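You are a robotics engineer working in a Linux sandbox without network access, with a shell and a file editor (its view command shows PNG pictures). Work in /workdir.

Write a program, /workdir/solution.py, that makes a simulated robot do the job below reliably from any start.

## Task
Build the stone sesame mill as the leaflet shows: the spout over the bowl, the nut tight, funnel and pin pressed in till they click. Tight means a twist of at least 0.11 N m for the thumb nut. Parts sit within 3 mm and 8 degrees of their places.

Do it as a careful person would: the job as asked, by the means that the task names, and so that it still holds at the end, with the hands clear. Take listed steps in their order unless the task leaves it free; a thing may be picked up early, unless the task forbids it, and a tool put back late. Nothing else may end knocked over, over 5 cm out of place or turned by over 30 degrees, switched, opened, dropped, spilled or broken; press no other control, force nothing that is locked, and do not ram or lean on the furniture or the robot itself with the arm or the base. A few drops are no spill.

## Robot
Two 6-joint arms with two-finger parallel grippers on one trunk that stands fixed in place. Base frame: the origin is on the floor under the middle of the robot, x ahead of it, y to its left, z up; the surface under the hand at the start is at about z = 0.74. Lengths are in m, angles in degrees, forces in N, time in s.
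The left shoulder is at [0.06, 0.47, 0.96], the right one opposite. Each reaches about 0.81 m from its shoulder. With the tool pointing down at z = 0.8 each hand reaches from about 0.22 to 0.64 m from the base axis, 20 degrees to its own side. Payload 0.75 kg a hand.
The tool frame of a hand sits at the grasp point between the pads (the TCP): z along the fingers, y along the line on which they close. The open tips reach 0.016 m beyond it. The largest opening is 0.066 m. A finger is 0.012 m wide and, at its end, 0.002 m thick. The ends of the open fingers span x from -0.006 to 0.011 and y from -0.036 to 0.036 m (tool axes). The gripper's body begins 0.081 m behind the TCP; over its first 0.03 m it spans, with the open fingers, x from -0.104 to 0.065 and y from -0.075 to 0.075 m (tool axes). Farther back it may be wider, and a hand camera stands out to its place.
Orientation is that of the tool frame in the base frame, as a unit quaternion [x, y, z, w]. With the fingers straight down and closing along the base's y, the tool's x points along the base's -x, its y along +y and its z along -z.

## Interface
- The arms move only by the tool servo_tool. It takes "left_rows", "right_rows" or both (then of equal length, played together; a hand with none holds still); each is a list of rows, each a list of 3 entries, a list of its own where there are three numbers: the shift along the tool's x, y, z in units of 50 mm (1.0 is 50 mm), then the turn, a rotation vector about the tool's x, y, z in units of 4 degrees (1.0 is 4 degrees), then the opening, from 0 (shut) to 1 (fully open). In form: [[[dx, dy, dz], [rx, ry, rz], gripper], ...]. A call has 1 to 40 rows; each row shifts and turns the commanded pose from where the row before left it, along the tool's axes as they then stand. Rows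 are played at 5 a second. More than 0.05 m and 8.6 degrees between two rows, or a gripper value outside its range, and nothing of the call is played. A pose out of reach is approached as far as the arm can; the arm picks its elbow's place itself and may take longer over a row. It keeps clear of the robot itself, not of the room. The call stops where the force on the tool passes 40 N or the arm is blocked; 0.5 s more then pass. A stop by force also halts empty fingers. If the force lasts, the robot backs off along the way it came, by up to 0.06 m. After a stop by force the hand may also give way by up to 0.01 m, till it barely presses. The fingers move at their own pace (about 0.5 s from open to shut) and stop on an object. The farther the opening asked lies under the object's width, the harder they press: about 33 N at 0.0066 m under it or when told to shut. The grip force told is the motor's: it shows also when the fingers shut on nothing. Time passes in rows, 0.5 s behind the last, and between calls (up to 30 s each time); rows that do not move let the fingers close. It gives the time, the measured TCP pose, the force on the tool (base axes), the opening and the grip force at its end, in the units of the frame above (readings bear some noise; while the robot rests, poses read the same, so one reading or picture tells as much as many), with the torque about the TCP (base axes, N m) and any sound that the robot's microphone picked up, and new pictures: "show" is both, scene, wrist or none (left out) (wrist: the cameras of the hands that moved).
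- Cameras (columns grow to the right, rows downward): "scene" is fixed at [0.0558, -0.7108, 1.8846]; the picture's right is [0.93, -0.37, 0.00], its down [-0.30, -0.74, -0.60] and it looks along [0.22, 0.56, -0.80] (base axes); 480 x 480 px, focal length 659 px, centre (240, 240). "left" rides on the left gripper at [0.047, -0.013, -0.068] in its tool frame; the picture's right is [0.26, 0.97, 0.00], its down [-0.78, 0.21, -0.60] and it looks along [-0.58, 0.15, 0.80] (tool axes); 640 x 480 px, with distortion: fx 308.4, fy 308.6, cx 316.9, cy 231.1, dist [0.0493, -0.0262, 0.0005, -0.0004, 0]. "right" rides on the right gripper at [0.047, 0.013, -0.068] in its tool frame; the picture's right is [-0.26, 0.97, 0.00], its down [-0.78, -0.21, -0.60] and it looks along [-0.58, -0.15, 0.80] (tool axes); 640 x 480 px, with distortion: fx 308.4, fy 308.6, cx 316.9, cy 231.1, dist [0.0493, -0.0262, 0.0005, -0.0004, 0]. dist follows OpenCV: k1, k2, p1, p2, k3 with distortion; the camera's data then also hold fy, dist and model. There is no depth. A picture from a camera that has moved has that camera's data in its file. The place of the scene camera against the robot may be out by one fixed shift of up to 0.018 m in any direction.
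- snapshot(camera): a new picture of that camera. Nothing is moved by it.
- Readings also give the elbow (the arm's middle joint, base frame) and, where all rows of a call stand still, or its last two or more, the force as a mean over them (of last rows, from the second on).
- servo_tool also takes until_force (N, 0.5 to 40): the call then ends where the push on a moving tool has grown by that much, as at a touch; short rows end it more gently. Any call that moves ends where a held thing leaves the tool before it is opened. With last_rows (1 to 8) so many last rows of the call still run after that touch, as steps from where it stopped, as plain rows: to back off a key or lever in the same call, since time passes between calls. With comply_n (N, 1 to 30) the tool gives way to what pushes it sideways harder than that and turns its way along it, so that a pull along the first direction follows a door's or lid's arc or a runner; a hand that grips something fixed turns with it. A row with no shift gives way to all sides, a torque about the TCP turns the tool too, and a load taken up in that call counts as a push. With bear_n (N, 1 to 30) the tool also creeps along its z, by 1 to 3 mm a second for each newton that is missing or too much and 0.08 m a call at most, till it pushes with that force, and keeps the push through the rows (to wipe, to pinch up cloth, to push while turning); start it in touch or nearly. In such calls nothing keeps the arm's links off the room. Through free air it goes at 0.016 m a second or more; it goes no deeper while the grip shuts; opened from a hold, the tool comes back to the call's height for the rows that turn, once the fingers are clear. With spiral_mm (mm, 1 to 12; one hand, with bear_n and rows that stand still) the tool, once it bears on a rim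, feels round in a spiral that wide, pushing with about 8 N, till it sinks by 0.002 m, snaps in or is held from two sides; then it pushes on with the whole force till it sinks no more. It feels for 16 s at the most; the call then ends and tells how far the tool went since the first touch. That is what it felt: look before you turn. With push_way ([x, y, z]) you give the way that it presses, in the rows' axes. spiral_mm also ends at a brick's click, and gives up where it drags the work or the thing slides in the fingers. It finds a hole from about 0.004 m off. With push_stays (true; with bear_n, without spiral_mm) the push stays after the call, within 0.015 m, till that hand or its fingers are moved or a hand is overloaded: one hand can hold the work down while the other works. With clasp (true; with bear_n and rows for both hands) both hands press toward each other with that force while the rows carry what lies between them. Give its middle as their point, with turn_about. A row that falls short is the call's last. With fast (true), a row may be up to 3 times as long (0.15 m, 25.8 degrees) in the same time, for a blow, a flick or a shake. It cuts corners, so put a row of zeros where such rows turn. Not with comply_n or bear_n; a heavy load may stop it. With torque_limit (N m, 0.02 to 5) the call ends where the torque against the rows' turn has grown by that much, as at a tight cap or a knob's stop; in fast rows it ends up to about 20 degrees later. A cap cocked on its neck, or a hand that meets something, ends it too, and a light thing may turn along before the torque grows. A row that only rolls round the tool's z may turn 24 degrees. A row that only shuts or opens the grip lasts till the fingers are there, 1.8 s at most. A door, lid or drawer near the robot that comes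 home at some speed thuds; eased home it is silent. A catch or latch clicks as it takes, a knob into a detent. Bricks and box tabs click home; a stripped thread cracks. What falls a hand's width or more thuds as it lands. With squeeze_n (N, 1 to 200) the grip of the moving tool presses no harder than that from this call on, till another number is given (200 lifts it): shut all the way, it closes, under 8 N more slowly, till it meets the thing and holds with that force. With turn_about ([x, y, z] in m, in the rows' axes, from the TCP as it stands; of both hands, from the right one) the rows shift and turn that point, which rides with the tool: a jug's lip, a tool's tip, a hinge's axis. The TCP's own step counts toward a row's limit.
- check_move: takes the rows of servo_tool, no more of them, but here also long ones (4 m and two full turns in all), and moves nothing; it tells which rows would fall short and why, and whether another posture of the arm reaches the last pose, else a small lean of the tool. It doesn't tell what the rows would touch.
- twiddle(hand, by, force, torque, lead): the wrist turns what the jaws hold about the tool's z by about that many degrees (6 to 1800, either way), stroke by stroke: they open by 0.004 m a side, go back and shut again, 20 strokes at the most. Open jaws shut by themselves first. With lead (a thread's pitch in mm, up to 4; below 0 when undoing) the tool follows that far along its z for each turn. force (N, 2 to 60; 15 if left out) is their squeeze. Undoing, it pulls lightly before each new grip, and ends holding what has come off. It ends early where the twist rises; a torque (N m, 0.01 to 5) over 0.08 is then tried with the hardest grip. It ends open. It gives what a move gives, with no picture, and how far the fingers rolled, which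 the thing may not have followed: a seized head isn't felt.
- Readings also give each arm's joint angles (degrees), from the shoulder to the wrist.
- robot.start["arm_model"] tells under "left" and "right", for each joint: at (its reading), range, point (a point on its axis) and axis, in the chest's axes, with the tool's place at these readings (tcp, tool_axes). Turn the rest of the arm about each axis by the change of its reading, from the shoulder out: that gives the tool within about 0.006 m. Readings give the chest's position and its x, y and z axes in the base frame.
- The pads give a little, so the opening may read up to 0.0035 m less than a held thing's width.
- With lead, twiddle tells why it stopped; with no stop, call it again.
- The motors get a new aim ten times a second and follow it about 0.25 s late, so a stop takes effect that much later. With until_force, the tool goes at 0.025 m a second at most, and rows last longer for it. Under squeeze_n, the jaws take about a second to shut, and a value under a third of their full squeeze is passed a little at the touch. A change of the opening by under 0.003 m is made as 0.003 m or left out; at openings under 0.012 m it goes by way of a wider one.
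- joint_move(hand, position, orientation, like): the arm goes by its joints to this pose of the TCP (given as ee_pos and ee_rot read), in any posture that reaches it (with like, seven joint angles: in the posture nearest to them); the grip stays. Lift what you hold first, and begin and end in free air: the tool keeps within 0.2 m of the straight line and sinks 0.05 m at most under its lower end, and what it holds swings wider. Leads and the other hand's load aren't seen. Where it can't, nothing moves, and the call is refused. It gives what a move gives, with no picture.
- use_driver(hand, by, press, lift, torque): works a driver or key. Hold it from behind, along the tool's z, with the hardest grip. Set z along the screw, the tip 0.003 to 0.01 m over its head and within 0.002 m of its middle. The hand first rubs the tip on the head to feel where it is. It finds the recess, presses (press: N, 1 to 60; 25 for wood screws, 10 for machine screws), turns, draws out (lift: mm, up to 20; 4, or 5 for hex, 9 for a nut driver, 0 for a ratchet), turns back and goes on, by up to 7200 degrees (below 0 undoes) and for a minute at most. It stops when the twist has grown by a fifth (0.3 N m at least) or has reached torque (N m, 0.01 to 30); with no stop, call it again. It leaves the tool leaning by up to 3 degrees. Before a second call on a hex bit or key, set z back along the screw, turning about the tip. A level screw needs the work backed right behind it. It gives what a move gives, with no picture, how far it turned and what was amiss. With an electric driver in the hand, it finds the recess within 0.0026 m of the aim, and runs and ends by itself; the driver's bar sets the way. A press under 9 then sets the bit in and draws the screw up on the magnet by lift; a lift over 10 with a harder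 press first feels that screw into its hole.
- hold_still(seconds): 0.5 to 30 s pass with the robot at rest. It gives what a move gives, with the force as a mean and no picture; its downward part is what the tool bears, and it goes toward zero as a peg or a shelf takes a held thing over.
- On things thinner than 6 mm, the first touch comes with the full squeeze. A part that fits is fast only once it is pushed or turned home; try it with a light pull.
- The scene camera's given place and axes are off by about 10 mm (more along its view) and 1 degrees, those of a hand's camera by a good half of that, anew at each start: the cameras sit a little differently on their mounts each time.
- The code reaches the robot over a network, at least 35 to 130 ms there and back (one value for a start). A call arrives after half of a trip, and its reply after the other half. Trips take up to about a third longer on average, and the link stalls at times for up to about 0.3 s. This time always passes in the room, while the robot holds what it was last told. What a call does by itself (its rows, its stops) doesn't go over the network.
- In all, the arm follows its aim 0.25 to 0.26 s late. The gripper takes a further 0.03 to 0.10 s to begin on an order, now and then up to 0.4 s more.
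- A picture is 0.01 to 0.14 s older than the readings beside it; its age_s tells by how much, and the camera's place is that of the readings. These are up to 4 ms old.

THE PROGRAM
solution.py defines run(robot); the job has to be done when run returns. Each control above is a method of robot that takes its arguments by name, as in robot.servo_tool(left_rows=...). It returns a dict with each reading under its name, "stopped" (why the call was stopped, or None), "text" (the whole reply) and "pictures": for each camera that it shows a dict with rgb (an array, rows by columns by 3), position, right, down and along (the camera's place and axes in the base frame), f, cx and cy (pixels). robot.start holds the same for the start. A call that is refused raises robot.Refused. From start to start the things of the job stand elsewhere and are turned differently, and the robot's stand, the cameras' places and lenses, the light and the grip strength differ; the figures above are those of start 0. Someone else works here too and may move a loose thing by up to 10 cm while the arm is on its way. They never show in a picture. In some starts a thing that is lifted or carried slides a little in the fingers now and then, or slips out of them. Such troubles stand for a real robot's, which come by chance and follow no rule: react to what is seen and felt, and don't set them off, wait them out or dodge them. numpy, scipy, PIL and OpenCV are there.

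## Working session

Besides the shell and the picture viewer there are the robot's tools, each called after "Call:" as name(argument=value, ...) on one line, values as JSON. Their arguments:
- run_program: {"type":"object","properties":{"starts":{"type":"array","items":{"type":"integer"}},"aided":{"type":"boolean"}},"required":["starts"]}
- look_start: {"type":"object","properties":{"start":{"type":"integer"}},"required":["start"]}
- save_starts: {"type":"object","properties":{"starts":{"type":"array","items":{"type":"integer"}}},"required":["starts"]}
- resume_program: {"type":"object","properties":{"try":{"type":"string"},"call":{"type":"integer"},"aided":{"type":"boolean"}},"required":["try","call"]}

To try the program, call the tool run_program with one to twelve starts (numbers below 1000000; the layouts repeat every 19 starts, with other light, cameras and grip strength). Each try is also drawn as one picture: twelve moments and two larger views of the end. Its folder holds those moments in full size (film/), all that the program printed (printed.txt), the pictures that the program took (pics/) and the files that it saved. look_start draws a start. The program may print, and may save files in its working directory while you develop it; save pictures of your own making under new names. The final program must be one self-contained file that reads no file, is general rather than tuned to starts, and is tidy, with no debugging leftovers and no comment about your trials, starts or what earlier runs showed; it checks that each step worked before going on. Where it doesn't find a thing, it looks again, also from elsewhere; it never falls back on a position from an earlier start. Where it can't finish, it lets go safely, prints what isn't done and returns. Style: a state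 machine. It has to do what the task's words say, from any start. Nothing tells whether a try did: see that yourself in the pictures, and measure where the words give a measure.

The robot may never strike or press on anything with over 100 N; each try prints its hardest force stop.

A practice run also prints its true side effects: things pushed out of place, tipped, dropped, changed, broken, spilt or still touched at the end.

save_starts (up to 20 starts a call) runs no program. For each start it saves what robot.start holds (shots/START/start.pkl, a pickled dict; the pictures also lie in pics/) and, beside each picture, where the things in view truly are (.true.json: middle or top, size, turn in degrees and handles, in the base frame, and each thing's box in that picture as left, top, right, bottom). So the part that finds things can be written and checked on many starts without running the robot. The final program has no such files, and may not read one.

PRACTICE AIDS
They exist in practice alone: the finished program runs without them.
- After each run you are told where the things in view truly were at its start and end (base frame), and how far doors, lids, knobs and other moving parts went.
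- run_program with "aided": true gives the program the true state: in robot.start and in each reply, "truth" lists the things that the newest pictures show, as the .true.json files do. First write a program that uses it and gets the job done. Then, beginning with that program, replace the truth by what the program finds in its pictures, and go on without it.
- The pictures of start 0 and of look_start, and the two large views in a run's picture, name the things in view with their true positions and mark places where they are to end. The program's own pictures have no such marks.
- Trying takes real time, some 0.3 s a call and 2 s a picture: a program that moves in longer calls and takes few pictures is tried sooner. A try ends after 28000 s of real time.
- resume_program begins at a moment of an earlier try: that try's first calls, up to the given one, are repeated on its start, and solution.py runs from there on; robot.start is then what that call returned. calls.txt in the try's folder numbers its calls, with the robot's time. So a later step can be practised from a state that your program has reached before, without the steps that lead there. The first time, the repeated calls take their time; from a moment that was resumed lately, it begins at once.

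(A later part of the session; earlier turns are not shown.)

```bash
cd /workdir; cat src/30_view.py src/35_calib.py src/40_shape.py
```

```text
# ---------------------------------------------------------------- pictures

# Cross-sections of one finger in mm: tool z, least and greatest x, inner and outer y from the pad's face.
FINGER = np.array([[16.5, -2.5, 9, 0, 2.5], [0, -7, 13.5, 0.5, 10], [-20, -13, 19.5, 2, 22],
                   [-40, -19, 26, 3, 42], [-50, -22, 31, 4, 52], [-62, -26, 30, 5, 52]])


def finger_corners(width, depths):
    """Corners of both fingers' cross-sections at the given tool z (mm): finger, depth, corner, xyz."""
    x0, x1, y0, y1 = (np.interp(-depths, -FINGER[:, 0], column) for column in FINGER[:, 1:].T)
    corners = [(x0, y0), (x1, y0), (x0, y1), (x1 - 0.1 * (y1 - y0), y1)]
    one = np.stack([np.c_[x, y, depths] for x, y in corners], 1) * MM + [0, width / 2, 0]
    return np.stack([one, one * [1, -1, 1]])


class View:
    """A hand camera's picture with the lens distortion removed, and where it was taken."""

    def __init__(self, arm, picture):
        self.arm, self.width = arm, arm.width
        self.K = np.array([[picture["f"], 0, picture["cx"] - 0.5], [0, picture["fy"], picture["cy"] - 0.5], [0, 0, 1]])
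        maps = cv2.initUndistortRectifyMap(self.K, np.array(picture["dist"]), None, self.K,
                                           picture["rgb"].shape[1::-1], cv2.CV_32FC1)
        self.rgb = cv2.remap(np.ascontiguousarray(picture["rgb"]), *maps, cv2.INTER_CUBIC,
                             borderMode=cv2.BORDER_REPLICATE)
        given = Pose(picture["position"] - arm.picture_shift, camera_axes(picture))
        self.q = inverse(arm.side, given @ arm.mount.inverse())

    @property
    def tool(self):
        return self.arm.tool_at(self.q)

    @property
    def camera(self):
        return self.tool @ self.arm.camera_mount()

    def pixels(self, in_camera):
        depth = np.maximum(in_camera[..., 2:], 0.005)
        return in_camera[..., :2] / depth * self.K.diagonal()[:2] + self.K[:2, 2]

    def project(self, points):
        return self.pixels(self.camera.local(points))

    def finger_mask(self, margin):
        mask = np.zeros(self.rgb.shape[:2], np.uint8)
        depths = np.linspace(FINGER[0, 0], FINGER[-1, 0], 17)
        for finger in self.pixels(self.arm.camera_mount().local(finger_corners(self.width, depths))):
            for near, far in zip(finger, finger[1:]):
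                cv2.fillConvexPoly(mask, cv2.convexHull(np.round(np.vstack([near, far])).astype(np.int32)), 1)
        return cv2.dilate(mask, np.ones((2 * margin + 1,) * 2, np.uint8)) > 0

    @cached_property
    def clear(self):
        """Pixels that show the room rather than the fingers or the rim left by the lens correction."""
        return np.pad(~self.finger_mask(3)[8:-8, 10:-10], ((8, 8), (10, 10)))

    @cached_property
    def features(self):
        """Rays at unit depth and descriptors of the surface marks in the picture."""
        grey = cv2.cvtColor(self.rgb, cv2.COLOR_RGB2GRAY).astype(np.float32)
        detail = grey - cv2.GaussianBlur(grey, (0, 0), 12)
        even = detail / (np.sqrt(cv2.GaussianBlur(detail ** 2, (0, 0), 12)) + 6)
        sift = cv2.SIFT_create(1200, contrastThreshold=0.025, enable_precise_upscale=True)
        free = np.pad(~self.finger_mask(22)[12:-12, 12:-12], 12).astype(np.uint8)
        spots, descriptors = sift.detectAndCompute(np.clip(128 + 50 * even, 0, 255).astype(np.uint8), free)
        if not spots:
            return np.zeros((0, 2)), None
        rays = (np.array([spot.pt for spot in spots]) - self.K[:2, 2]) / self.K.diagonal()[:2]
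        return rays, np.sqrt(descriptors / descriptors.sum(1, keepdims=True))

    def shows(self, pixels):
        column, row = np.moveaxis(np.clip(np.round(pixels), 0, np.array(self.rgb.shape[1::-1]) - 1).astype(int), -1, 0)
        return self.clear[row, column]


def sample(image, pixels):
    """Bilinear samples of an image at an array of pixel positions with at least two leading axes."""
    flat = pixels.reshape(len(pixels), -1, 2).astype(np.float32)
    values = cv2.remap(image, flat, None, cv2.INTER_LINEAR, borderMode=cv2.BORDER_REPLICATE)
    return values.reshape(pixels.shape[:-1] + image.shape[2:])


# ---------------------------------------------------------------- self-calibration

ERROR_SPREAD = np.array([1.5, 0.4, 0.5, 3.5, 1.5, 2.5, 4.0, 4.0, 4.0, 0.35, 0.35, 0.35, 0.5, 0.5, 0.5])
VIEW_SPREAD = np.array([0.2 * MM] * 3 + [np.radians(0.03)] * 3)


def feature_tracks(views, gate):
    """Surface marks seen in several views, as lists of (view number, ray at unit depth).

    Two rays may miss each other by the angle `gate`; a wide gate needs the pictures' own geometry to agree.
    """
    rays, marks = zip(*(view.features for view in views))
    cameras = [view.camera for view in views]
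    directions = [unit(np.c_[r, np.ones(len(r))] @ c.R.T).astype(np.float32) for r, c in zip(rays, cameras)]
    parent = {}

    def root(node):
        while parent.setdefault(node, node) != node:
            node = parent[node]
        return node

    for i, j in itertools.combinations(range(len(views)), 2):
        if min(len(rays[i]), len(rays[j])) < 20:
            continue
        baseline = unit(cameras[j].p - cameras[i].p).astype(np.float32)
        gap = 1 - marks[i] @ marks[j].T
        gap[np.abs(directions[i] @ np.cross(directions[j], baseline).T) > np.radians(gate)] = 1
        gap[(directions[i] @ baseline)[:, None] < directions[j] @ baseline - np.radians(gate)] = 1
        rows, best = np.arange(len(gap)), gap.argmin(1)
        nearest, mutual = gap[rows, best], gap.argmin(0)[best] == rows
        gap[rows, best] = 1
        pairs = np.c_[rows, best][mutual & (nearest < 0.65 * gap.min(1)) & (nearest < 0.075)]
        if gate > 2 and len(pairs) >= 12:
            _, agree = cv2.findEssentialMat(rays[i][pairs[:, 0]], rays[j][pairs[:, 1]], np.eye(3),
                                            cv2.USAC_DEFAULT, 0.999, 0.003, 400)
            pairs = pairs[agree.ravel() > 0] if agree is not None else []
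        if len(pairs) >= (11 if gate > 2 else 4):
            for a, b in pairs:
                parent[root((i, a))] = root((j, b))
    groups = {}
    for node in list(parent):
        groups.setdefault(root(node), []).append(node)
    return [[(i, rays[i][k]) for i, k in group] for group in groups.values()
            if len({i for i, _ in group}) == len(group)]


def triangulate(cameras, track):
    normal, target = np.zeros((3, 3)), np.zeros(3)
    for i, ray in track:
        direction = unit(cameras[i].R @ np.r_[ray, 1.0])
        across = np.eye(3) - np.outer(direction, direction)
        normal += across
        target += across @ cameras[i].p
    return np.linalg.solve(normal, target) if np.linalg.eigvalsh(normal)[0] > 0.005 else None


def calibrate(arms, views, gate):
    """Bundle adjustment for both arms' joint offsets and camera mounts.

    Returns the median miss in pixels and the covariance of the arms' errors.
    """
    cameras = [view.camera for view in views]
    points, seen = [], []
    for track in feature_tracks(views, gate):
        point = triangulate(cameras, track)
        if point is not None and all(0.06 < cameras[i].local(point)[2] < 2.0 for i, _ in track):
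            seen += [(i, len(points), *ray) for i, ray in track]
            points.append(point)
    if len(points) < 60:
        return np.inf, None
    points, seen = np.array(points), np.array(seen)
    shot, mark, rays = seen[:, 0].astype(int), seen[:, 1].astype(int), seen[:, 2:]
    count, focal = len(views), views[0].K[0, 0]
    spread = np.r_[ERROR_SPREAD, ERROR_SPREAD, np.tile(VIEW_SPREAD, count)]
    state = np.r_[arms[0].errors, arms[1].errors, np.zeros(6 * count)]
    for step in range(22 if gate > 2 else 10):
        places, axes, chain = [], [], np.zeros((6 * count, len(state)))
        for i, view in enumerate(views):
            first = 15 * arms.index(view.arm)
            errors, own = state[first:first + 15], state[30 + 6 * i:36 + 6 * i]
            camera, *nudged = [view.arm.tool_at(view.q, e) @ view.arm.camera_mount(e)
                               for e in np.vstack([errors, errors + 0.01 * np.eye(15)])]
            chain[6 * i:6 * i + 6, first:first + 15] = np.array(
                [np.r_[n.p - camera.p, np.radians(turn_of(n.R @ camera.R.T))] for n in nudged]).T / 0.01
            chain[6 * i:6 * i + 6, 30 + 6 * i:36 + 6 * i] = np.eye(6)
            places.append(camera.p + own[:3])
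            axes.append(turn(np.degrees(own[3:])) @ camera.R)
        offset, axes = points[mark] - np.array(places)[shot], np.array(axes)[shot]
        local = np.einsum("nji,nj->ni", axes, offset)
        depth = np.maximum(local[:, 2:], 0.03)
        miss = (local[:, :2] / depth - rays) * focal
        slope = np.concatenate([np.broadcast_to(np.eye(2), (len(miss), 2, 2)), -(local[:, :2] / depth)[..., None]], 2)
        by_point = focal / depth[..., None] * slope @ axes.transpose(0, 2, 1)
        by_view = np.concatenate([-by_point, np.cross(offset[:, None], by_point) * -1], 2)
        weight = 1 / (1 + (miss ** 2).sum(1) / max(0.5, 3 * gate * 0.7 ** step) ** 2) / 0.5 ** 2
        point_block, view_block = np.tile(np.eye(3), (len(points), 1, 1)), np.zeros((count, 6, 6))
        point_pull, view_pull = np.zeros((len(points), 3)), np.zeros((count, 6))
        mixed = np.zeros((count, len(points), 6, 3))
        np.add.at(point_block, mark, np.einsum("n,nki,nkj->nij", weight, by_point, by_point))
        np.add.at(view_block, shot, np.einsum("n,nki,nkj->nij", weight, by_view, by_view))
        np.add.at(point_pull, mark, np.einsum("n,nki,nk->ni", weight, by_point, miss))
        np.add.at(view_pull, shot, np.einsum("n,nki,nk->ni", weight, by_view, miss))
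        mixed[shot, mark] = np.einsum("n,nki,nkj->nij", weight, by_view, by_point)
        point_inverse = np.linalg.inv(point_block)
        flat, reduced = [m.transpose(0, 2, 1, 3).reshape(6 * count, -1) for m in (mixed, mixed @ point_inverse)]
        normal = chain.T @ (block_diag(*view_block) - reduced @ flat.T) @ chain + np.diag(spread ** -2)
        pull = chain.T @ (view_pull.ravel() - reduced @ point_pull.ravel()) + state / spread ** 2
        change = -np.linalg.solve(normal, pull)
        state = state + change
        points -= np.einsum("nij,nj->ni", point_inverse, point_pull + (flat.T @ chain @ change).reshape(-1, 3))
    arms[0].errors, arms[1].errors = state[:15], state[15:30]
    calibrate.info = (points, np.bincount(shot[np.linalg.norm(miss, axis=1) < 1], minlength=count), state[30:].reshape(-1, 6))  # DEV
    return np.median(np.linalg.norm(miss, axis=1)), np.linalg.inv(normal)[:30, :30]


# ---------------------------------------------------------------- shapes

def ring(radius, height, x=0.0, count=24):
    angles = np.linspace(0, 2 * np.pi, count + 1)
    return np.c_[x + radius * np.cos(angles), radius * np.sin(angles), np.full(count + 1, height)]


def rectangle(x0, x1, half_width, height):
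    return np.array([[x0, -half_width, height], [x1, -half_width, height], [x1, half_width, height],
                     [x0, half_width, height], [x0, -half_width, height]], float)


def pieces(starts, ends, spacing):
    """Middles, directions and line numbers of the short pieces that lines divide into."""
    counts = np.maximum(np.round(np.linalg.norm(ends - starts, axis=1) / spacing), 1).astype(int)
    line = np.repeat(np.arange(len(counts)), counts)
    share = (np.arange(len(line)) - np.repeat(np.cumsum(counts) - counts, counts) + 0.5) / counts[line]
    return starts[line] + share[:, None] * (ends - starts)[line], unit(ends - starts)[line], line


class Shape:
    """A solid of revolution about z, from its outline (radius, height) in mm, run through anticlockwise.

    `wires` are further sharp edges, each a polyline with the direction it can be seen from. `notch`
    is the half angle about the x axis in which the outermost rim is missing.
    """

    CELL = 0.25 * MM

    def __init__(self, outline, wires=(), notch=0.0):
        self.outline = np.array(outline or [(0, 0), (0, 1), (0, 2)], float) * MM
        self.radius, self.height = self.outline.max(0)
        self.notch = notch
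        along = np.roll(self.outline, -1, 0) - self.outline
        self.normals = unit(np.c_[along[:, 1], -along[:, 0]])
        lines = [(a * MM, b * MM, facing) for wire, facing in wires
                 for a, b in zip(np.array(wire, float), np.array(wire, float)[1:])]
        self.wires = np.array(lines, float).reshape(-1, 3, 3)
        self.wire_length = np.linalg.norm(self.wires[:, 1] - self.wires[:, 0], axis=1).sum()
        inside = np.zeros(np.int32(np.array([self.height, self.radius]) / self.CELL) + 4, np.uint8)
        cv2.fillPoly(inside, [np.int32(np.round(self.outline / self.CELL + [0, 1]))], 1)
        self.core = ndimage.distance_transform_edt(inside) > 2.5

    def hides(self, points, eye):
        """Which points the solid hides from the eye; both are in the solid's frame."""
        direction = unit(eye - points)
        size = np.hypot(self.radius, self.height / 2)
        middle = ((np.array([0, 0, self.height / 2]) - points) * direction).sum(1)
        first = np.clip(middle - size, 0.001, None)
        last = np.clip(middle + size, first, np.linalg.norm(eye - points, axis=1))
        steps = first[:, None] + (last - first)[:, None] * np.linspace(0, 1, 48) ** 1.6
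        probes = points[:, None] + steps[..., None] * direction[:, None]
        rows = np.clip(probes[..., 2] / self.CELL + 1.5, 0, self.core.shape[0] - 1).astype(int)
        columns = np.clip(np.hypot(probes[..., 0], probes[..., 1]) / self.CELL + 0.5, 0, self.core.shape[1] - 1)
        return self.core[rows, columns.astype(int)].any(1)

    def edges(self, eye, spacing):
        """Points and directions along the contours and sharp edges seen from the eye, and which are wires."""
        (r, z), (nr, nz) = self.outline.T, self.normals.T
        reach, toward = np.hypot(eye[0], eye[1]), np.arctan2(eye[1], eye[0])
        counts = np.where(r > 0, np.maximum(2 * np.pi * r / spacing, 12), 0).astype(int)
        corner = np.repeat(np.arange(len(r)), counts)
        angle = 2 * np.pi * (np.arange(len(corner)) - np.repeat(np.cumsum(counts) - counts, counts)) / counts[corner]
        front = [nr[k] * (reach * np.cos(angle - toward) - r[corner]) + nz[k] * (eye[2] - z[corner]) > 0
                 for k in (corner - 1, corner)]
        bend = nr[corner - 1] * nz[corner] - nz[corner - 1] * nr[corner]
        keep = ((front[0] != front[1]) & (bend > 0)) | (front[0] & front[1] & (bend > 0.85))
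        keep &= (np.cos(angle) <= np.cos(np.radians(self.notch))) | (r[corner] < 0.7 * self.radius)
        corner, angle = corner[keep], angle[keep]
        circles = np.c_[r[corner] * np.cos(angle), r[corner] * np.sin(angle), z[corner]]
        tangents = np.c_[-np.sin(angle), np.cos(angle), np.zeros(len(angle))]
        walls = np.flatnonzero(nr > 0.2)
        grazing = (r - nz * (eye[2] - z) / np.maximum(nr, 0.2))[walls] / reach
        walls, offset = np.tile(walls[np.abs(grazing) < 1], 2), np.arccos(grazing[np.abs(grazing) < 1])
        angle = toward + np.r_[offset, -offset]
        starts, ends = (np.c_[r[k] * np.cos(angle), r[k] * np.sin(angle), z[k]] for k in (walls, (walls + 1) % len(r)))
        long = np.linalg.norm(ends - starts, axis=1) > 0.6 * spacing
        sides, side_tangents, _ = pieces(starts[long], ends[long], spacing)
        wires = self.wires[((eye - self.wires[:, 0]) * self.wires[:, 2]).sum(1) > 0]
        wire_points, wire_tangents, _ = pieces(wires[:, 0], wires[:, 1], spacing)
        points = np.vstack([circles, sides, wire_points])
        seen = ~self.hides(points, eye)
        wired = np.arange(len(points)) >= len(circles) + len(sides)
        return points[seen], np.vstack([tangents, side_tangents, wire_tangents])[seen], wired[seen]

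    def skin(self, spacing):
        """Points spread over the surface, with their normals."""
        flat = np.c_[self.outline, np.zeros(len(self.outline))]
        middles, _, wall = pieces(flat, np.roll(flat, -1, 0), spacing)
        counts = np.round(2 * np.pi * middles[:, 0] / spacing).astype(int)
        row = np.repeat(np.arange(len(middles)), counts)
        angle = 2 * np.pi * (np.arange(len(row)) - np.repeat(np.cumsum(counts) - counts, counts)) / counts[row]
        return tuple(np.c_[v[:, 0] * np.cos(angle), v[:, 0] * np.sin(angle), v[:, 1]]
                     for v in (middles[row], self.normals[wall[row]]))
```

```bash
cd /workdir; cat src/42_parts.py src/45_fit.py
```

```text
# ---------------------------------------------------------------- the mill's parts

def square(side, height):
    return rectangle(-side / 2, side / 2, side / 2, height)


def board(length, width, fittings=()):
    return Shape([], [(rectangle(-length / 2, length / 2, width / 2, 7.5), UP)] + [(wire, UP) for wire in fittings])


SOCKETS = np.array([[-62, 32, 12, 18], [12, 32, 12, 18], [82, 32, 4.5, 22]])  # x, y, radius, top
FITTINGS_BOARD = board(250, 270, [ring(radius, top, x) + [0, y, 0] for x, y, radius, top in SOCKETS]
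                       + [ring(6.2, top, x, 12) + [0, y, 0] for x, y, _, top in SOCKETS[:2]])
STONE_BOARD = board(260, 270)
BASE = Shape([(0, 22), (37, 22), (33, 64.5), (31.5, 66), (6, 66), (6, 152), (4, 154), (4, 171), (3, 172), (0, 172)],
             [(rectangle(-79.5, 149.5, 74.5, 21), UP), (ring(26, 24, 110), UP)]
             + [([(x, y, 66), (x, y, 104)], (x, y, 0)) for x in (-7, 7) for y in (-7, 7)])
BOWL = Shape([(0, 0), (21.7, 0), (29, 33.6), (28.8, 34), (26, 34), (19.5, 3), (0, 3)])
PAN = Shape([(0, 0), (62, 0), (70, 16.5), (69.8, 17), (66.5, 17), (58, 4), (19.8, 4), (19.8, 14), (0, 14)],
            [(square(14.4, 14), UP), (rectangle(72, 98, 13, 12.2)[:2], UP), (rectangle(72, 98, 13, 12.2)[2:4], UP)],
            notch=12)
BED = Shape([(0, 0), (49.7, 0), (49.7, 23), (48.7, 24), (15.1, 24), (15.1, 35.4), (14.5, 36), (0, 36)],
            [(square(14.8, 36), UP)])
RUNNER = Shape([(6.4, 0), (50, 0), (50, 26.4), (48.3, 28.1), (20, 28.1), (20, 41.4), (19.4, 42), (6.4, 42)],
               [(ring(6.2, 28.1, x, 12), UP) for x in (-36, 36)])
COLLAR = Shape([(6.5, 0), (12.6, 0), (13, 0.4), (13, 11.6), (12.6, 12), (6.5, 12)])
NUT = Shape([(4.3, 0), (9, 0), (9, 4.2), (14, 4.2), (15, 5.2), (15, 14.8), (13.8, 16), (4.3, 16)])
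FUNNEL = Shape([(3.5, 0), (4.5, 0), (5.7, 2.3), (5.7, 11.8), (8.5, 11.8), (8.5, 12.8), (16.5, 31.8), (16.5, 44),
                (16.1, 44), (16.1, 32), (3.5, 11)])
PIN = Shape([(0, 0), (4.6, 0), (5.8, 1.5), (5.8, 12), (9, 12), (9, 16), (5, 16), (5, 53), (3, 56), (0, 56)])
GRIP = Shape([(0, 0), (9.7, 0), (11.2, 21), (11, 41.8), (7.8, 46), (0, 46)])


@dataclass(frozen=True, eq=False)
class Kind:
    """What is known of a thing beforehand.

    `tone` is the mean and spread of its log red/green, green/blue and brightness against the table's;
    `tilts` are the angles at which its axis may rest; `period` is the turn that leaves it looking alike.
    """
    name: str
    shape: Shape
    tone: tuple
    tilts: tuple = (0,)
    period: int = 0


TABLE_TOP = 0.74
TABLE_TONE = ((0.0, 0.0, -0.05), (0.03, 0.03, 0.25))
WOOD_TONE = ((0.18, 0.14, -0.42), (0.04, 0.04, 0.2))
STONE_TONE = ((0.03, 0.03, -0.2), (0.025, 0.025, 0.3))

base = Kind("base", BASE, ((0.01, -0.04, -0.68), (0.03, 0.03, 0.25)), period=360)
fittings_board = Kind("fittings board", FITTINGS_BOARD, WOOD_TONE, period=360)
stone_board = Kind("millstone board", STONE_BOARD, WOOD_TONE, period=180)
bowl = Kind("bowl", BOWL, ((-0.02, 0.02, -0.05), (0.03, 0.03, 0.4)), (0, 16))
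pan = Kind("catch pan", PAN, ((0.43, 0.23, -0.65), (0.11, 0.11, 0.4)), (0, 5), 360)
bed = Kind("furrowed stone", BED, STONE_TONE, (0, 7), 90)
runner = Kind("runner stone", RUNNER, STONE_TONE, (0, 7), 180)
collar = Kind("brass collar", COLLAR, ((0.27, 0.9, -0.75), (0.1, 0.3, 0.5)), (0, 25, 48, 90))
nut = Kind("thumb nut", NUT, ((0.0, -0.03, -0.8), (0.035, 0.035, 0.35)), (0, 22, 45, 90, 180))
funnel = Kind("funnel", FUNNEL, ((0.57, 0.58, -0.85), (0.22, 0.2, 0.65)), (71, 55, 0, 180))
pin = Kind("handle pin", PIN, ((0.06, 0.04, -0.3), (0.05, 0.05, 0.5)), (96, 80, 0))
grip = Kind("wooden grip", GRIP, ((0.38, 0.41, -0.4), (0.055, 0.08, 0.35)), (0, 90))

FIXED = (base, fittings_board, stone_board)
LOOSE = (pan, runner, bed, bowl, funnel, grip, collar, nut, pin)


# ---------------------------------------------------------------- fitting a shape to pictures

OPPONENTS = np.array([[0.12, 0.21, 0.06], [0.6, -0.6, 0.0], [0.25, 0.25, -0.5]]).T


@dataclass
class Fit:
    pose: Pose
    support: float
    count: int
    covariance: np.ndarray


def freedom(shift, lift, tilt, spin, axis=UP):
    """Columns of likely shifts (mm) and turns (degrees): across and along an axis, and about it."""
    frame = swing(UP, axis)
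    return block_diag(frame * np.array([shift, shift, lift]) * MM, frame * np.radians([tilt, tilt, spin]))


def nudged(pose, pivot, change):
    return pose.turned(turn(np.degrees(change[3:])), pivot).moved(change[:3])


def edge_strips(shape, pose, view, camera, reach, others=(), only_wires=False):
    """For each visible piece of edge: the contrast across it at offsets of up to `reach` pixels,
    and how far it moves, in pixels, as the shape shifts and turns about its middle."""
    middle = pose.place([0, 0, shape.height / 2])
    scale = np.linalg.norm(camera.p - middle) / view.K[0, 0]
    points, tangents, wired = shape.edges(pose.local(camera.p), max(6 * scale, shape.radius / 20, shape.wire_length / 100))
    points, tangents = pose.place(points), tangents @ pose.R.T
    local = camera.local(points)
    pixels = view.pixels(local)
    along = (view.pixels(camera.local(points + 0.2 * scale * tangents)) - pixels) / 0.2
    keep = view.shows(pixels) & (local[:, 2] > 0.02) & (np.linalg.norm(along, axis=1) > 0.3) & (wired | (not only_wires))
    for other, place in others:
        keep[keep] = ~other.hides(place.local(points[keep]), place.local(camera.p))
    if not keep.any():
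        return np.zeros((0, 2 * reach + 1)), np.zeros((0, 6))
    points, local, pixels, along = points[keep], local[keep], pixels[keep], unit(along[keep])
    across = np.c_[-along[:, 1], along[:, 0]]
    line = pixels[:, None] + np.arange(-reach - 1, reach + 2)[:, None] * across[:, None]
    strip = sample(view.rgb, line[:, :, None] + np.array([-2.4, -1.2, 0, 1.2, 2.4])[:, None] * along[:, None, None])
    strip = strip.mean(2) @ OPPONENTS
    contrast = np.linalg.norm(strip[:, 2:] - strip[:, :-2], axis=2) * view.shows(line[:, 1:-1])
    gain = across * view.K.diagonal()[:2] / local[:, 2:]
    by_shift = np.c_[gain, -(gain * local[:, :2]).sum(1) / local[:, 2]] @ camera.R.T
    return contrast, np.c_[by_shift, np.cross(points - middle, by_shift)]


def gather_strips(shape, pose, sights, reach, others=(), only_wires=False):
    strips = [edge_strips(shape, pose, view, camera, reach, others, only_wires) for view, camera in sights]
    return np.vstack([np.zeros((0, 2 * reach + 1))] + [s[0] for s in strips]), np.vstack([np.zeros((0, 6))] + [s[1] for s in strips])


def edge_likeness(contrast):
    """Near 1 on the ridge of a clear edge, near 0 on plain or evenly grainy ground."""
    usual = np.median(contrast, axis=1, keepdims=True)
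    ridge = contrast / (ndimage.maximum_filter1d(contrast, 5, axis=1) + 1e-6)
    return ridge ** 2 * contrast ** 2 / (contrast ** 2 + (2.5 + 1.5 * usual) ** 2)


def search_step(likeness, slopes, random):
    """The change, in units of the allowed spread, that brings most of the pieces onto edges."""
    reach, rows = likeness.shape[1] // 2, np.arange(len(likeness))
    tries = random.normal(size=(500, slopes.shape[1])) * random.uniform(0.2, 1.3, (500, 1))
    tries[0] = 0
    for blur in (2.0, 1.5, 1.2, 0.9, 0.7, 0.5):
        table = np.pad(ndimage.gaussian_filter1d(likeness, blur, axis=1, mode="constant"), ((0, 0), (1, 1)))
        table /= np.percentile(table.max(1), 80) + 1e-6
        columns = np.clip(tries @ slopes.T + reach + 1.5, 0, 2 * reach + 2).astype(int)
        merit = table[rows, columns].mean(1) - 0.006 * (tries ** 2).sum(1)
        best = tries[np.argsort(-merit)[:24]]
        jitter = np.linalg.cholesky(np.linalg.inv(slopes.T @ slopes / len(slopes) / (0.5 * blur) ** 2
                                                  + 6 * np.eye(slopes.shape[1])))
        tries = np.vstack([best, np.repeat(best, 8, 0) + random.normal(size=(192, len(jitter))) @ jitter.T])
    return best[0]


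def nearest_ridge(contrast, reach):
    """Offset of the strongest edge within `reach` pixels of each piece, and how clear it is."""
    centre, rows = contrast.shape[1] // 2, np.arange(len(contrast))
    offsets = np.arange(-reach, reach + 1)
    peak = centre + offsets[(contrast[:, centre + offsets] * np.exp(-0.5 * (offsets / reach) ** 2)).argmax(1)]
    before, at, after = (contrast[rows, peak + k] for k in (-1, 0, 1))
    offset = peak - centre + np.clip(0.5 * (after - before) / np.maximum(2 * at - before - after, 1e-6), -0.5, 0.5)
    return offset, edge_likeness(contrast)[rows, peak] * (at >= np.maximum(before, after))


def fit_shape(shape, guess, sights, spread, others=(), searches=2):
    """Moves a shape from a guess, by about `spread`, till its edges lie on those in the pictures.

    `sights` pairs each view with its camera's pose in the frame of the guess.
    """
    random = np.random.default_rng(0)
    pose, gone = guess, np.zeros(spread.shape[1])
    for stage in range(searches + (2 if searches == 1 else 3)):
        contrast, slopes = gather_strips(shape, pose, sights, 16 if stage < searches else 6, others)
        if len(contrast) < 8:
            return Fit(guess, 0.0, 0, spread @ spread.T)
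        slopes = slopes @ spread
        if stage < searches:
            some = random.permutation(len(slopes))[:400]
            step = 0.5 ** stage * search_step(edge_likeness(contrast[some]), 0.5 ** stage * slopes[some], random)
        else:
            offset, clear = nearest_ridge(contrast, 2)
            step = np.zeros_like(gone)
            for _ in range(5):
                weight = clear / (1 + ((offset - slopes @ step) / 0.7) ** 2) * min(1.0, 40 / len(clear)) / 0.5 ** 2
                normal = slopes.T @ (weight[:, None] * slopes) + np.eye(len(gone))
                step = np.linalg.solve(normal, slopes.T @ (weight * offset) - gone)
        gone = gone + step
        pose = nudged(pose, pose.place([0, 0, shape.height / 2]), spread @ step)
    support = np.mean(clear * np.exp(-0.5 * ((offset - slopes @ step) / 0.8) ** 2))
    return Fit(pose, support, len(clear), spread @ np.linalg.inv(normal) @ spread.T)


def best_spin(shape, pose, sights, period, others=()):
    """Turns a shape about its axis to where its wires lie best on edges."""
    def merit(angle):
        contrast, _ = gather_strips(shape, pose @ upright([0, 0, 0], angle), sights, 6, others, only_wires=True)
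        return np.minimum(contrast[:, 5:8].max(1), 25).sum() / (len(contrast) + 5)

    return pose @ upright([0, 0, 0], max(np.arange(0, period, 4.0), key=merit))


def in_room(views):
    return [(view, view.camera) for view in views]
```

```bash
cd /workdir; cat src/50_find.py src/55_scene.py w/det.py
```

```text
# ---------------------------------------------------------------- finding things on the table

AREA_CORNER, AREA_SIZE, CELL = np.array([0.17, -0.72]), np.array([0.64, 1.44]), 2 * MM


def area_spots(cell, height):
    axes = (AREA_CORNER[k] + cell * np.arange(round(AREA_SIZE[k] / cell)) for k in (0, 1))
    return np.stack(np.meshgrid(*axes, height, indexing="ij"), -1)[:, :, 0]


def cells_of(points):
    cells = np.round((np.asarray(points)[..., :2] - AREA_CORNER) / CELL)
    return tuple(np.moveaxis(np.clip(cells, 0, np.round(AREA_SIZE / CELL) - 1).astype(int), -1, 0))


def on_slab(kind, pose, points, margin=0.0):
    """Which points lie over the rectangle of a board or of the base."""
    corners, local = kind.shape.wires[:4, 0, :2], pose.local(points)[..., :2]
    return ((local > corners.min(0) - margin) & (local < corners.max(0) + margin)).all(-1)


def log_tones(rgb):
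    red, green, blue = np.moveaxis(np.log(np.asarray(rgb, np.float32) + 4), -1, 0)
    return np.stack([red - green, green - blue, (red + green + blue) / 3], -1)


def table_tones(view):
    """Tones at a grid of spots on the table's plane that the view shows."""
    local = view.camera.local(area_spots(8 * MM, TABLE_TOP)[10:64, 15:150].reshape(-1, 3))
    pixels = view.pixels(local)
    return log_tones(sample(view.rgb, pixels[None])[0][view.shows(pixels) & (local[:, 2] > 0.05)])


def colour_cast(views):
    """A camera's tone of the grey table, which is the brightest and least brown large surface."""
    tones = np.vstack([table_tones(view) for view in views])
    plain = tones @ [-3, -3, 1]
    return np.median(tones[plain > np.percentile(plain, 65)], 0)


def white_of(view):
    tones, cast = table_tones(view), view.arm.cast
    grey = tones[np.abs(tones[:, :2] - cast[:2]).max(1) < 0.05, 2]
    return np.r_[cast[:2], np.percentile(grey, 60) if len(grey) > 60 else cast[2]].astype(np.float32)


def tone_density(tones, tone):
    mean, spread = np.float32(tone)
    return (1 + (((tones - mean) / spread) ** 2).sum(-1) / 5) ** -4 / spread.prod()


class Mosaic:
    """Several views laid on one level plane: their tones, and the edges on which they agree."""

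    def __init__(self, views, level, cell):
        self.cell, self.spots = cell, area_spots(cell, level).astype(np.float32)
        size = self.spots.shape[:2]
        total, self.tones = np.zeros(size, np.float32), np.zeros((*size, 3), np.float32)
        self.edges = np.zeros((2, *size), np.float32)
        for view in views:
            camera = view.camera
            local = (self.spots - np.float32(camera.p)) @ np.float32(camera.R)
            pixels = view.pixels(local)
            shown = cv2.erode(np.uint8(view.shows(pixels) & (local[..., 2] > 0.05)), np.ones((5, 5), np.uint8))
            weight = shown * np.float32((camera.p[2] - level) ** 2 / np.einsum("ijk,ijk->ij", local, local)) ** 2
            tones = log_tones(sample(cv2.GaussianBlur(view.rgb, (0, 0), 400 * cell), pixels)) - white_of(view)
            dx, dy = (cv2.Sobel(tones, -1, *order, scale=0.25) for order in ((0, 1), (1, 0)))
            xx, yy, xy = (np.einsum("ijk,ijk->ij", a, b) for a, b in ((dx, dx), (dy, dy), (dx, dy)))
            self.edges += weight * np.array([xx - yy, 2 * xy]) / (xx + yy + 0.1 ** 2)
            self.tones += weight[..., None] * tones
            total += weight
        self.seen = total > 0.05
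        self.edges /= total + 0.05
        self.tones /= total[..., None] + 1e-6

    def chance(self, tone, boards):
        """How likely each cell has this tone rather than that of the ground there or of some coloured part."""
        wood = np.full(self.seen.shape, 0.0 if boards else 0.5, np.float32)
        for kind, pose in boards.items():
            wood += 0.5 * on_slab(kind, pose, self.spots, 5 * MM) + 0.5 * on_slab(kind, pose, self.spots, -5 * MM)
        rivals = [(wood + 0.02, WOOD_TONE), (np.abs(1.02 - wood), TABLE_TONE)]
        rivals += [(0.5, kind.tone) for kind in (pan, collar, funnel, grip)]
        own = tone_density(self.tones, tone)
        rest = sum(share * tone_density(self.tones, other) for share, other in rivals if other is not tone)
        return np.float32(own / (own + rest + 2) * self.seen)

    def match(self, chance, points, tangents):
        """For every cell: how well edges and tone there fit a thing with this outline from above."""
        half = int(np.abs(points[:, :2]).max() / self.cell) + 2
        cells = np.round(points[:, :2] / self.cell).astype(np.int32) + half
        doubled = 2 * np.arctan2(tangents[:, 0], -tangents[:, 1])
        agreement = 0
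        for edges, part in zip(self.edges, (np.cos(doubled), np.sin(doubled))):
            kernel = np.zeros((2 * half + 1,) * 2, np.float32)
            np.add.at(kernel, tuple(cells.T), part / (len(cells) + 20))
            agreement = agreement + cv2.filter2D(edges, -1, kernel, borderType=cv2.BORDER_CONSTANT)
        inside = cv2.fillConvexPoly(np.zeros_like(kernel), cv2.convexHull(cells[:, ::-1].copy()), 1)
        tone = cv2.filter2D(chance, -1, inside / inside.sum(), borderType=cv2.BORDER_CONSTANT)
        return np.maximum(agreement + 0.05, 0) * tone


def resting(kind, rotation, x, y):
    """The pose of a thing that is turned so and rests, on table or board, with its middle over x, y."""
    (r, z), axis = kind.shape.outline.T, rotation[:, 2]
    lowest = (z * axis[2] - r * np.hypot(axis[0], axis[1])).min() if kind in LOOSE else 4 * MM
    foot = np.array([x, y, 0]) - axis * [1, 1, 0] * kind.shape.height / 2
    return Pose(foot + UP * (TABLE_TOP + 4 * MM - lowest), rotation)


def attitudes(kind, tilts):
    if kind in FIXED:
        return [about_z(yaw) for yaw in range(0, kind.period, 4)]
    return [about_z(heading) @ about_y(tilt) for tilt in tilts
            for heading in range(0, 360, 360 if tilt % 180 == 0 else 60 if tilt < 50 else 20)]


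def middle_of(kind, pose):
    return pose.place([0, 0, kind.shape.height / 2])


def showing(views, point, most):
    """The views that show a point from nearest."""
    local = [(view, view.camera.local(point)) for view in views]
    near = [(np.linalg.norm(p), n) for n, (view, p) in enumerate(local) if p[2] > 0.03 and view.shows(view.pixels(p))]
    return [views[n] for distance, n in sorted(near)[:most] if distance < 0.5]


def fit_resting(kind, guess, sights, others=()):
    """Fits a loose thing about where a guess puts its middle, trying the ways in which it may rest there."""
    def attempt(pose, sights, searches):
        level = abs(pose.axis[2]) > 0.9995
        tilt = 0.5 if level else min(9.0, 0.2 / kind.shape.radius)
        fit = fit_shape(kind.shape, pose, sights, freedom(3, 3.5, tilt, 2 if kind.period else tilt), others, searches)
        return replace(fit, support=fit.support * (1.0 if level or kind.tilts[0] else 0.9))

    x, y, _ = middle_of(kind, guess)
    poses = [resting(kind, rotation, x, y) for rotation in attitudes(kind, kind.tilts)]
    rough = sorted((attempt(pose, sights[:2], 1) for pose in poses), key=lambda fit: -fit.support)
    best = max((attempt(pose, sights, 2) for pose in [guess, poses[0]] + [fit.pose for fit in rough[:3]]),
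               key=lambda fit: fit.support)
    if kind.period:
        return attempt(best_spin(kind.shape, best.pose, sights, kind.period, others), sights, 1)
    return best


class Finder:
    """Looks for things in a set of views. `boards` holds the poses of the boards as far as they are known."""

    def __init__(self, views, boards):
        self.views, self.boards, self.mosaics = views, boards, {}

    def mosaic(self, level, cell):
        level = round(level / 0.008 - 0.5) * 0.008 + 0.004
        if (level, cell) not in self.mosaics:
            self.mosaics[level, cell] = Mosaic(self.views, level, cell)
        return self.mosaics[level, cell]

    def guesses(self, kind, allowed):
        """The likeliest poses of a thing with their scores, at places apart from each other."""
        cell = CELL if kind in LOOSE and kind.shape.radius < 0.04 else 2 * CELL
        rotations = attitudes(kind, [tilt for tilt in kind.tilts if tilt == 0 or 60 < tilt < 100])
        best, which, chances = 0, 0, {}
        for number, rotation in enumerate(rotations):
            pose = resting(kind, rotation, 0, 0)
            points, tangents, _ = kind.shape.edges(pose.local([0, 0.001, 1.1]), cell)
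            points, tangents = pose.place(points), tangents @ rotation.T
            mosaic = self.mosaic(np.median(points[:, 2]), cell)
            if mosaic not in chances:
                chances[mosaic] = mosaic.chance(kind.tone, {} if kind in FIXED else self.boards)
            score = mosaic.match(chances[mosaic], points, tangents)
            best, which = np.maximum(best, score), np.where(score > best, number, which)
        best = best * allowed[cells_of(mosaic.spots)]
        peaks = np.argwhere((best == ndimage.maximum_filter(best, int(0.04 / cell))) & (best > max(0.02, 0.5 * best.max())))
        peaks = sorted(map(tuple, peaks), key=lambda peak: -best[peak])[:3]
        return [(resting(kind, rotations[which[peak]], *mosaic.spots[peak][:2]), best[peak]) for peak in peaks]

    def settle(self, kind, guess):
        if kind in LOOSE:
            return fit_resting(kind, guess, in_room(showing(self.views, middle_of(kind, guess), 4)))
        fits = [fit_shape(kind.shape, guess @ upright([0, 0, 0], yaw), in_room(self.views), freedom(4, 2, 0.2, 2))
                for yaw in ([0] if kind is base else range(0, kind.period, 90))]
        return max(fits, key=lambda fit: fit.support)

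    def find(self, kind, allowed):
        """The fit of a thing whose middle lies in the allowed cells of the area, or None."""
        fits = [(self.settle(kind, guess), score) for guess, score in self.guesses(kind, allowed)]
        self.log[:] = [(middle_of(kind, f.pose).round(3).tolist(), round(float(s), 3), round(float(f.support), 2), round(float(f.support * s ** 0.5), 3)) for f, s in fits]  # DEV
        fits = [(fit.support * score ** 0.5, fit) for fit, score in fits]
        merit, fit = max(fits, key=lambda entry: entry[0], default=(0.0, None))
        return fit if merit > 0.05 else None

    log = []  # DEV


# ---------------------------------------------------------------- what stands where

def disc(radius):
    return cv2.getStructuringElement(cv2.MORPH_ELLIPSE, (2 * round(radius / CELL) + 1,) * 2)


class Scene:
    """The poses of the things, the extent of the table and the height of whatever else stands about."""

    def __init__(self):
        self.poses = {}
        self.spots = area_spots(CELL, TABLE_TOP)
        self.table = np.ones(self.spots.shape[:2], bool)
        self.clutter = np.zeros(self.spots.shape[:2], np.float32)

    @property
    def boards(self):
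        return {kind: self.poses[kind] for kind in (fittings_board, stone_board) if kind in self.poses}

    def distances(self, point):
        return np.linalg.norm(self.spots[..., :2] - point[:2], axis=-1)

    def map_table(self, mosaic):
        """The table is the hull of the largest stretch of plain grey."""
        plain = (mosaic.chance(TABLE_TONE, {}) > 0.5) & (np.hypot(*mosaic.edges) < 0.3)
        labels, _ = ndimage.label(cv2.morphologyEx(np.uint8(plain), cv2.MORPH_OPEN, disc(4 * MM)))
        sizes = np.bincount(labels.ravel())[1:]
        cells = np.argwhere(np.isin(labels, 1 + np.flatnonzero(sizes > 0.15 * sizes.max())))
        hull = cv2.fillConvexPoly(np.zeros(plain.shape, np.uint8), cv2.convexHull(np.int32(cells[:, ::-1])), 1)
        self.table = cv2.dilate(hull, disc(6 * MM)) > 0

    def map_clutter(self, marks):
        """Raises a cone under each crowded surface mark that lies higher than any loose part."""
        marks = marks[(marks[:, 2] > 0.805) & (marks[:, 2] < 1.05) & (marks[:, 0] > 0.3)
                      & (np.linalg.norm(marks[:, :2] - self.poses[base].p[:2], axis=1) > 0.06)]
        marks = marks[(np.linalg.norm(marks[:, None] - marks, axis=-1) < 0.03).sum(1) > 5]
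        coarse = area_spots(4 * CELL, TABLE_TOP)
        heights = np.zeros(coarse.shape[:2])
        for mark in marks:
            heights = np.maximum(heights, mark[2] + 0.02 - 1.35 * np.linalg.norm(coarse[..., :2] - mark[:2], axis=-1))
        self.clutter = np.float32(cv2.resize(heights, self.table.shape[::-1]))
        beside = (cv2.dilate(np.uint8(self.table), disc(15 * MM)) == 0) & (self.spots[..., 0] > 0.28)
        self.clutter[beside] = np.maximum(self.clutter[beside], 0.81)

    def room_for(self, kind):
        """The cells in which the middle of a thing may lie, given where the others are."""
        allowed = self.table & (self.clutter < TABLE_TOP + 0.015)
        for other, pose in self.poses.items():
            if other is not kind and other in FIXED and (kind in FIXED or other is base):
                allowed &= ~on_slab(other, pose, self.spots, 0.05 if kind in FIXED else 0.0)
            elif other is not kind and other in LOOSE and kind in LOOSE:
                allowed &= self.distances(middle_of(other, pose)) > other.shape.radius + 0.5 * kind.shape.radius
        return allowed


exec(open('w/L.py').read())
GT=pickle.load(open('w/gt.pkl','rb')); ims=[]
for s in map(int,sys.argv[1:]):
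    arms,V,D=loadviews(SV[s]); V=V[:18]
    for a in arms.values(): a.cast=colour_cast([v for v in V if v.arm is a])
    sc=Scene(); F=Finder(V,{}); t0=time.time(); line=''; sc.map_table(F.mosaic(.74,CELL))
    for k in FIXED+LOOSE:
        S=next(n for n in GT[s] if globals()[n] is k.shape); g=Pose(*GT[s][S]); t=time.time(); F.boards=sc.boards
        f=F.find(k,sc.room_for(k))
        if f is None: print(s,k.name,'NONE',Finder.log); continue
        sc.poses[k]=f.pose; d=np.linalg.norm(middle_of(k,f.pose)-middle_of(k,g))*1e3; a=angle_between(f.pose.axis,g.axis); y=wrapped(bearing(g.R.T@f.pose.R[:,0]),k.period) if k.period else 0
        if k is base: sc.map_clutter(D['points'])
        line+=' %s %.2f'%(S[:4],max(l[-1] for l in Finder.log))
        if d>2.5 or a>6 or abs(y)>6: print('  ',s,k.name,'d %.1f a %.1f y %.1f'%(d,a,y),'tilt %.0f/%.0f'%(tilt_of(f.pose),tilt_of(g)),middle_of(k,g).round(3),Finder.log if d>2.5 or a>20 else '')
        elif len(Finder.log)>1: line+='[%.2f]'%sorted(l[-1] for l in Finder.log)[-2]
    print(s,'%.0fs'%(time.time()-t0),line,flush=True)
    m=F.mosaic(.74,CELL); t=m.tones; g=t[...,2]-(t[...,0]-t[...,1])/3; rgb=np.clip(170*np.exp(np.dstack([g+t[...,0],g,g-t[...,1]])),0,255); rgb[~sc.table,2]=255; rgb[sc.clutter>.745,1]=0
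    ims.append(np.uint8(rgb[::-1,::-1][::2,::2]))
montage(ims,3,f'w/t{sys.argv[1]}.png')
```

```bash
cd /workdir; cat w/L.py w/dev.py w/e2.py w/mk.sh; ls runs; du -sh runs; df -h /workdir | tail -1
```

```text
import glob,sys
for _f in sorted(glob.glob('/workdir/src/*.py'))+['/workdir/w/dev.py']: exec(compile(open(_f).read(),_f,'exec'))
from PIL import Image, ImageDraw
def montage(ims,cols,out='/workdir/w/t0.png'):
    h=max(i.shape[0] for i in ims); w=max(i.shape[1] for i in ims); rows=(len(ims)+cols-1)//cols
    M=np.zeros((rows*h,cols*w,3),np.uint8)
    for k,i in enumerate(ims): M[k//cols*h:k//cols*h+i.shape[0],k%cols*w:k%cols*w+i.shape[1]]=i
    Image.fromarray(M).save(out)
def facing(v,centre,half,n=400,up=UP,gamma=1.0):
    "re-rendered picture looking straight at centre, world up on top; returns image and projector"
    c=v.camera; z=unit(np.array(centre)-c.p); x=unit(np.cross(z,up)); y=np.cross(z,x); R=np.c_[x,y,z]
    f=n/2/half*np.linalg.norm(np.array(centre)-c.p); K=np.array([[f,0,n/2],[0,f,n/2],[0,0,1]])
    H=v.K@c.R.T@R@np.linalg.inv(K)
    im=cv2.warpPerspective(v.rgb,H,(n,n),flags=cv2.WARP_INVERSE_MAP|cv2.INTER_CUBIC)
    if gamma!=1: im=(255*(im/255.)**gamma).astype(np.uint8)
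    def pr(P):
        L=(np.asarray(P)-c.p)@R; return L[...,:2]/L[...,2:]*f+n/2
    return im,pr
NAME={'sesame bowl':'BOWL','catch pan':'PAN','furrowed millstone':'BED','runner stone':'RUNNER','brass collar':'COLLAR','thumb nut':'NUT','copper funnel':'FUNNEL','handle pin':'PIN','wooden grip':'GRIP','mill base':'BASE'}
def overlay(v,shape,pose,half,n=480,cam=None,gamma=.75,centre=None):
    c=pose.place([0,0,shape.height/2]) if centre is None else centre
    im,pr=facing(v,c,half,n,gamma=gamma); im=im.copy()
    P,T,w=shape.edges(pose.local(v.camera.p),half/22); P=pose.place(P); ok=v.shows(v.project(P))
    for p,o in zip(pr(P),ok):
        if np.abs(p).max()<5000: cv2.circle(im,(int(p[0]*16),int(p[1]*16)),14,(0,255,0) if o else (255,0,0),-1,cv2.LINE_AA,4)
    return im
def sees(v,p,dmax=.35):
    L=v.camera.local(p); return L[2]>.03 and np.linalg.norm(L)<dmax and v.shows(v.pixels(L))
def tilt_of(pose): return angle_between(pose.axis,UP)
def truth_fit(n,t,V,dmax=.42):
    sh=globals()[NAME[n]]; c=np.array(t['centre'])
    if n=='catch pan': c=c-about_z(t['yaw'])[:,0]*.014
    vs=[v for v in V if sees(v,c,dmax)]; best=None
    for az in (range(0,360,30) if t['tilt']>3 else [0]):
        R=about_z(az)@about_y(t['tilt']) if t['tilt']>3 else about_z(t['yaw']); g=Pose(c-R[:,2]*sh.height/2,R)
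        if not vs: return None,vs,None
        f=fit_shape(sh,g,in_room(vs),freedom(3,2,1,8 if t['tilt']>3 else 1,UP) if t['tilt']<=3 else freedom(3,2,4,10))
        if best is None or f.support>best.support: best=f
    return best,vs,(best.pose.place([0,0,sh.height/2])-c)*1e3
def truth_report(V,T):
    for n in NAME:
        if n in T and n not in('mill base','handle pin','copper funnel'):
            f,vs,d=truth_fit(n,T[n],V)
            if f: print('    %-20s'%n,T[n]['centre'],len(vs),'sup %.2f'%f.support,d.round(1))
SV={**{s:f'/workdir/w/sv{s}.pkl' for s in (0,1,5)},**{s:f'/workdir/runs/012_start{s}/v.pkl' for s in (2,3,4,6,7,8,9,10)}}
def tune(build,par,cases,keys=None,steps=(1,.5,.25),spread=None,rounds=2):
    "cases: [pose, views]; coordinate ascent on support"
    spread=freedom(.6,.6,.4,.6) if spread is None else spread
    def ev(p,keep=False):
        sh=build(**p); s=0
        for c in cases:
            f=fit_shape(sh,c[0],in_room(c[1]),spread,searches=0); s+=f.support
            if keep: c[0]=f.pose
        return s/len(cases)
    ev(par,True); best=ev(par); print('start %.3f'%best)
    for st in steps:
        for r in range(rounds):
            for k in keys or par:
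                for d in (st,-st):
                    while True:
                        p=dict(par); p[k]+=d; s=ev(p)
                        if s>best+.0005: par,best=p,s
                        else: break
            ev(par,True); best=ev(par)
        print('%.3f'%best,{k:round(v,2) for k,v in par.items()})
    return par
import pickle, time, os, json
np.set_printoptions(precision=4, suppress=True, linewidth=170)
def plog(*a):
    with open('log.txt','a') as f: print(*a,file=f)
TRUTH={}
class Tap:
    "counts calls and keeps the truth"
    def __init__(s,robot):
        s.r=robot; s.start=robot.start; s.Refused=robot.Refused; s.n=0; s.note(robot.start); s.pics=[]
    def note(s,rep):
        for t in rep.get('truth',[]) or []: TRUTH[t['name']]=t
    def __getattr__(s,name):
        f=getattr(s.r,name)
        def call(**kw):
            rep=f(**kw); s.n+=1; s.note(rep)
            t=rep.get('text','')
            odd=[l for l in t.split('\n') if not l.startswith(('left_','right_','chest','time','taken')) and 'joints allow' not in l]
            if odd or rep.get('stopped'): plog('   call',s.n,name,'stopped:',rep.get('stopped'),odd)
            return rep
        return call
def strip(arm):
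    a=object.__new__(Arm); a.__dict__.update({k:v for k,v in arm.__dict__.items() if k not in('robot','reply')}); return a
def dumpviews(name,arms,views,**extra):
    A={a.side:{k:v for k,v in a.__dict__.items() if k not in('robot','reply','mount')}|{'mount':(a.mount.p,a.mount.R)} for a in arms}
    V=[dict(side=v.arm.side,K=v.K,rgb=cv2.imencode('.png',v.rgb)[1],q=v.q,width=v.width) for v in views]
    pickle.dump(dict(arms=A,views=V,truth=dict(TRUTH),**extra),open(name,'wb'))
def loadviews(name):
    D=pickle.load(open(name,'rb')); arms={}
    for s,d in D['arms'].items():
        a=object.__new__(Arm); a.__dict__.update(d); a.mount=Pose(*d['mount']); arms[s]=a
    V=[]
    for d in D['views']:
        v=object.__new__(View); v.arm=arms[d['side']]; v.K=d['K']; v.rgb=cv2.imdecode(d['rgb'],1); v.q=d['q']; v.width=d['width']; V.append(v)
    return arms,V,D
SURVEY=[(0.34,0.19,-15,-20,5),(0.37,0.12,65,-15,20),(0.49,0.07,45,-25,20),(0.51,0.25,-80,-15,0),(0.47,0.52,-90,-20,-15),(0.32,0.5,-85,-25,-10),(0.4,0.55,-20,-25,15),(0.36,0.45,-10,-25,-20),(0.31,0.44,20,-15,25)]
MIRROR=np.array([-1,1,1,-1,1,-1])
def side_q(A,q): return q if A.side=='left' else q*MIRROR
PARK=inverse('left',Pose(np.array([0.28,0.55,1.1]),leaning(10,0)))
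def goto(A,q,rest=2): return A.play(A.between(A.aim,q-SAG),rest=rest)
def viewpoint(target,heading,lean,d):
    R=leaning(heading,lean); return Pose(np.array(target)-R@(np.array([.0475,0,-.068])+d*np.array([-.42,0,.91])),R)
def run(robot):
    robot=Tap(robot); arms=[Arm(robot,s) for s in('left','right')]; views=[]; t0=time.time()
    goto(arms[1],side_q(arms[1],PARK),0)
    for A in arms:
        for x,y,h,l,t in (SURVEY if A.side=='left' else SURVEY[::-1]):
            goto(A,side_q(A,inverse('left',Pose(np.array([x,y,1.0]),leaning(h,l)@turn([t,0,0]))))); views.append(A.snapshot())
        goto(A,side_q(A,PARK),0)
    plog('time',time.time()-t0)
    for A in arms: A.errors=np.zeros(15)
    calibrate(arms,views,10); e,C=calibrate(arms,views,.7); plog(e,arms[0].errors.round(2),arms[1].errors.round(2),time.time()-t0)
    b=TRUTH['mill base']; sp=np.array(b['centre'])-about_z(b['yaw'])[:,0]*.035; sp[2]=.85
    for A in arms:
        h0=bearing(sp-SHOULDER[A.side])
        for dh,l,d in ((-35,10,.22),(0,32,.18),(35,10,.22)):
            for l2 in range(l,50,5):
                p=viewpoint(sp,h0+dh,l2,d); q=A.joints_for(p)
                if joint_margin(q)>3: break
            else: continue
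            plog(A.side,l2,p.p,q); goto(A,q); views.append(A.snapshot())
        goto(A,side_q(A,PARK),0)
    e,C=calibrate(arms,views,.7); plog(e,len(calibrate.info[0]))
    dumpviews('v.pkl',arms,views,points=calibrate.info[0],scene=robot.snapshot(camera='scene')['pictures']['scene']); plog('time',time.time()-t0)
#!/bin/bash
cat "$@" > /workdir/solution.py
002_start1
003_start12
004_start3
005_start13
006_start13
007_start13
007_start2
007_start7
008_start4
009_start4
010_start13
010_start2
010_start7
011_start0
011_start1
011_start5
012_start10
012_start2
012_start3
012_start4
012_start6
012_start7
012_start8
012_start9
815M	runs
/dev/vda        252G  2.4G   79G   3% /
```

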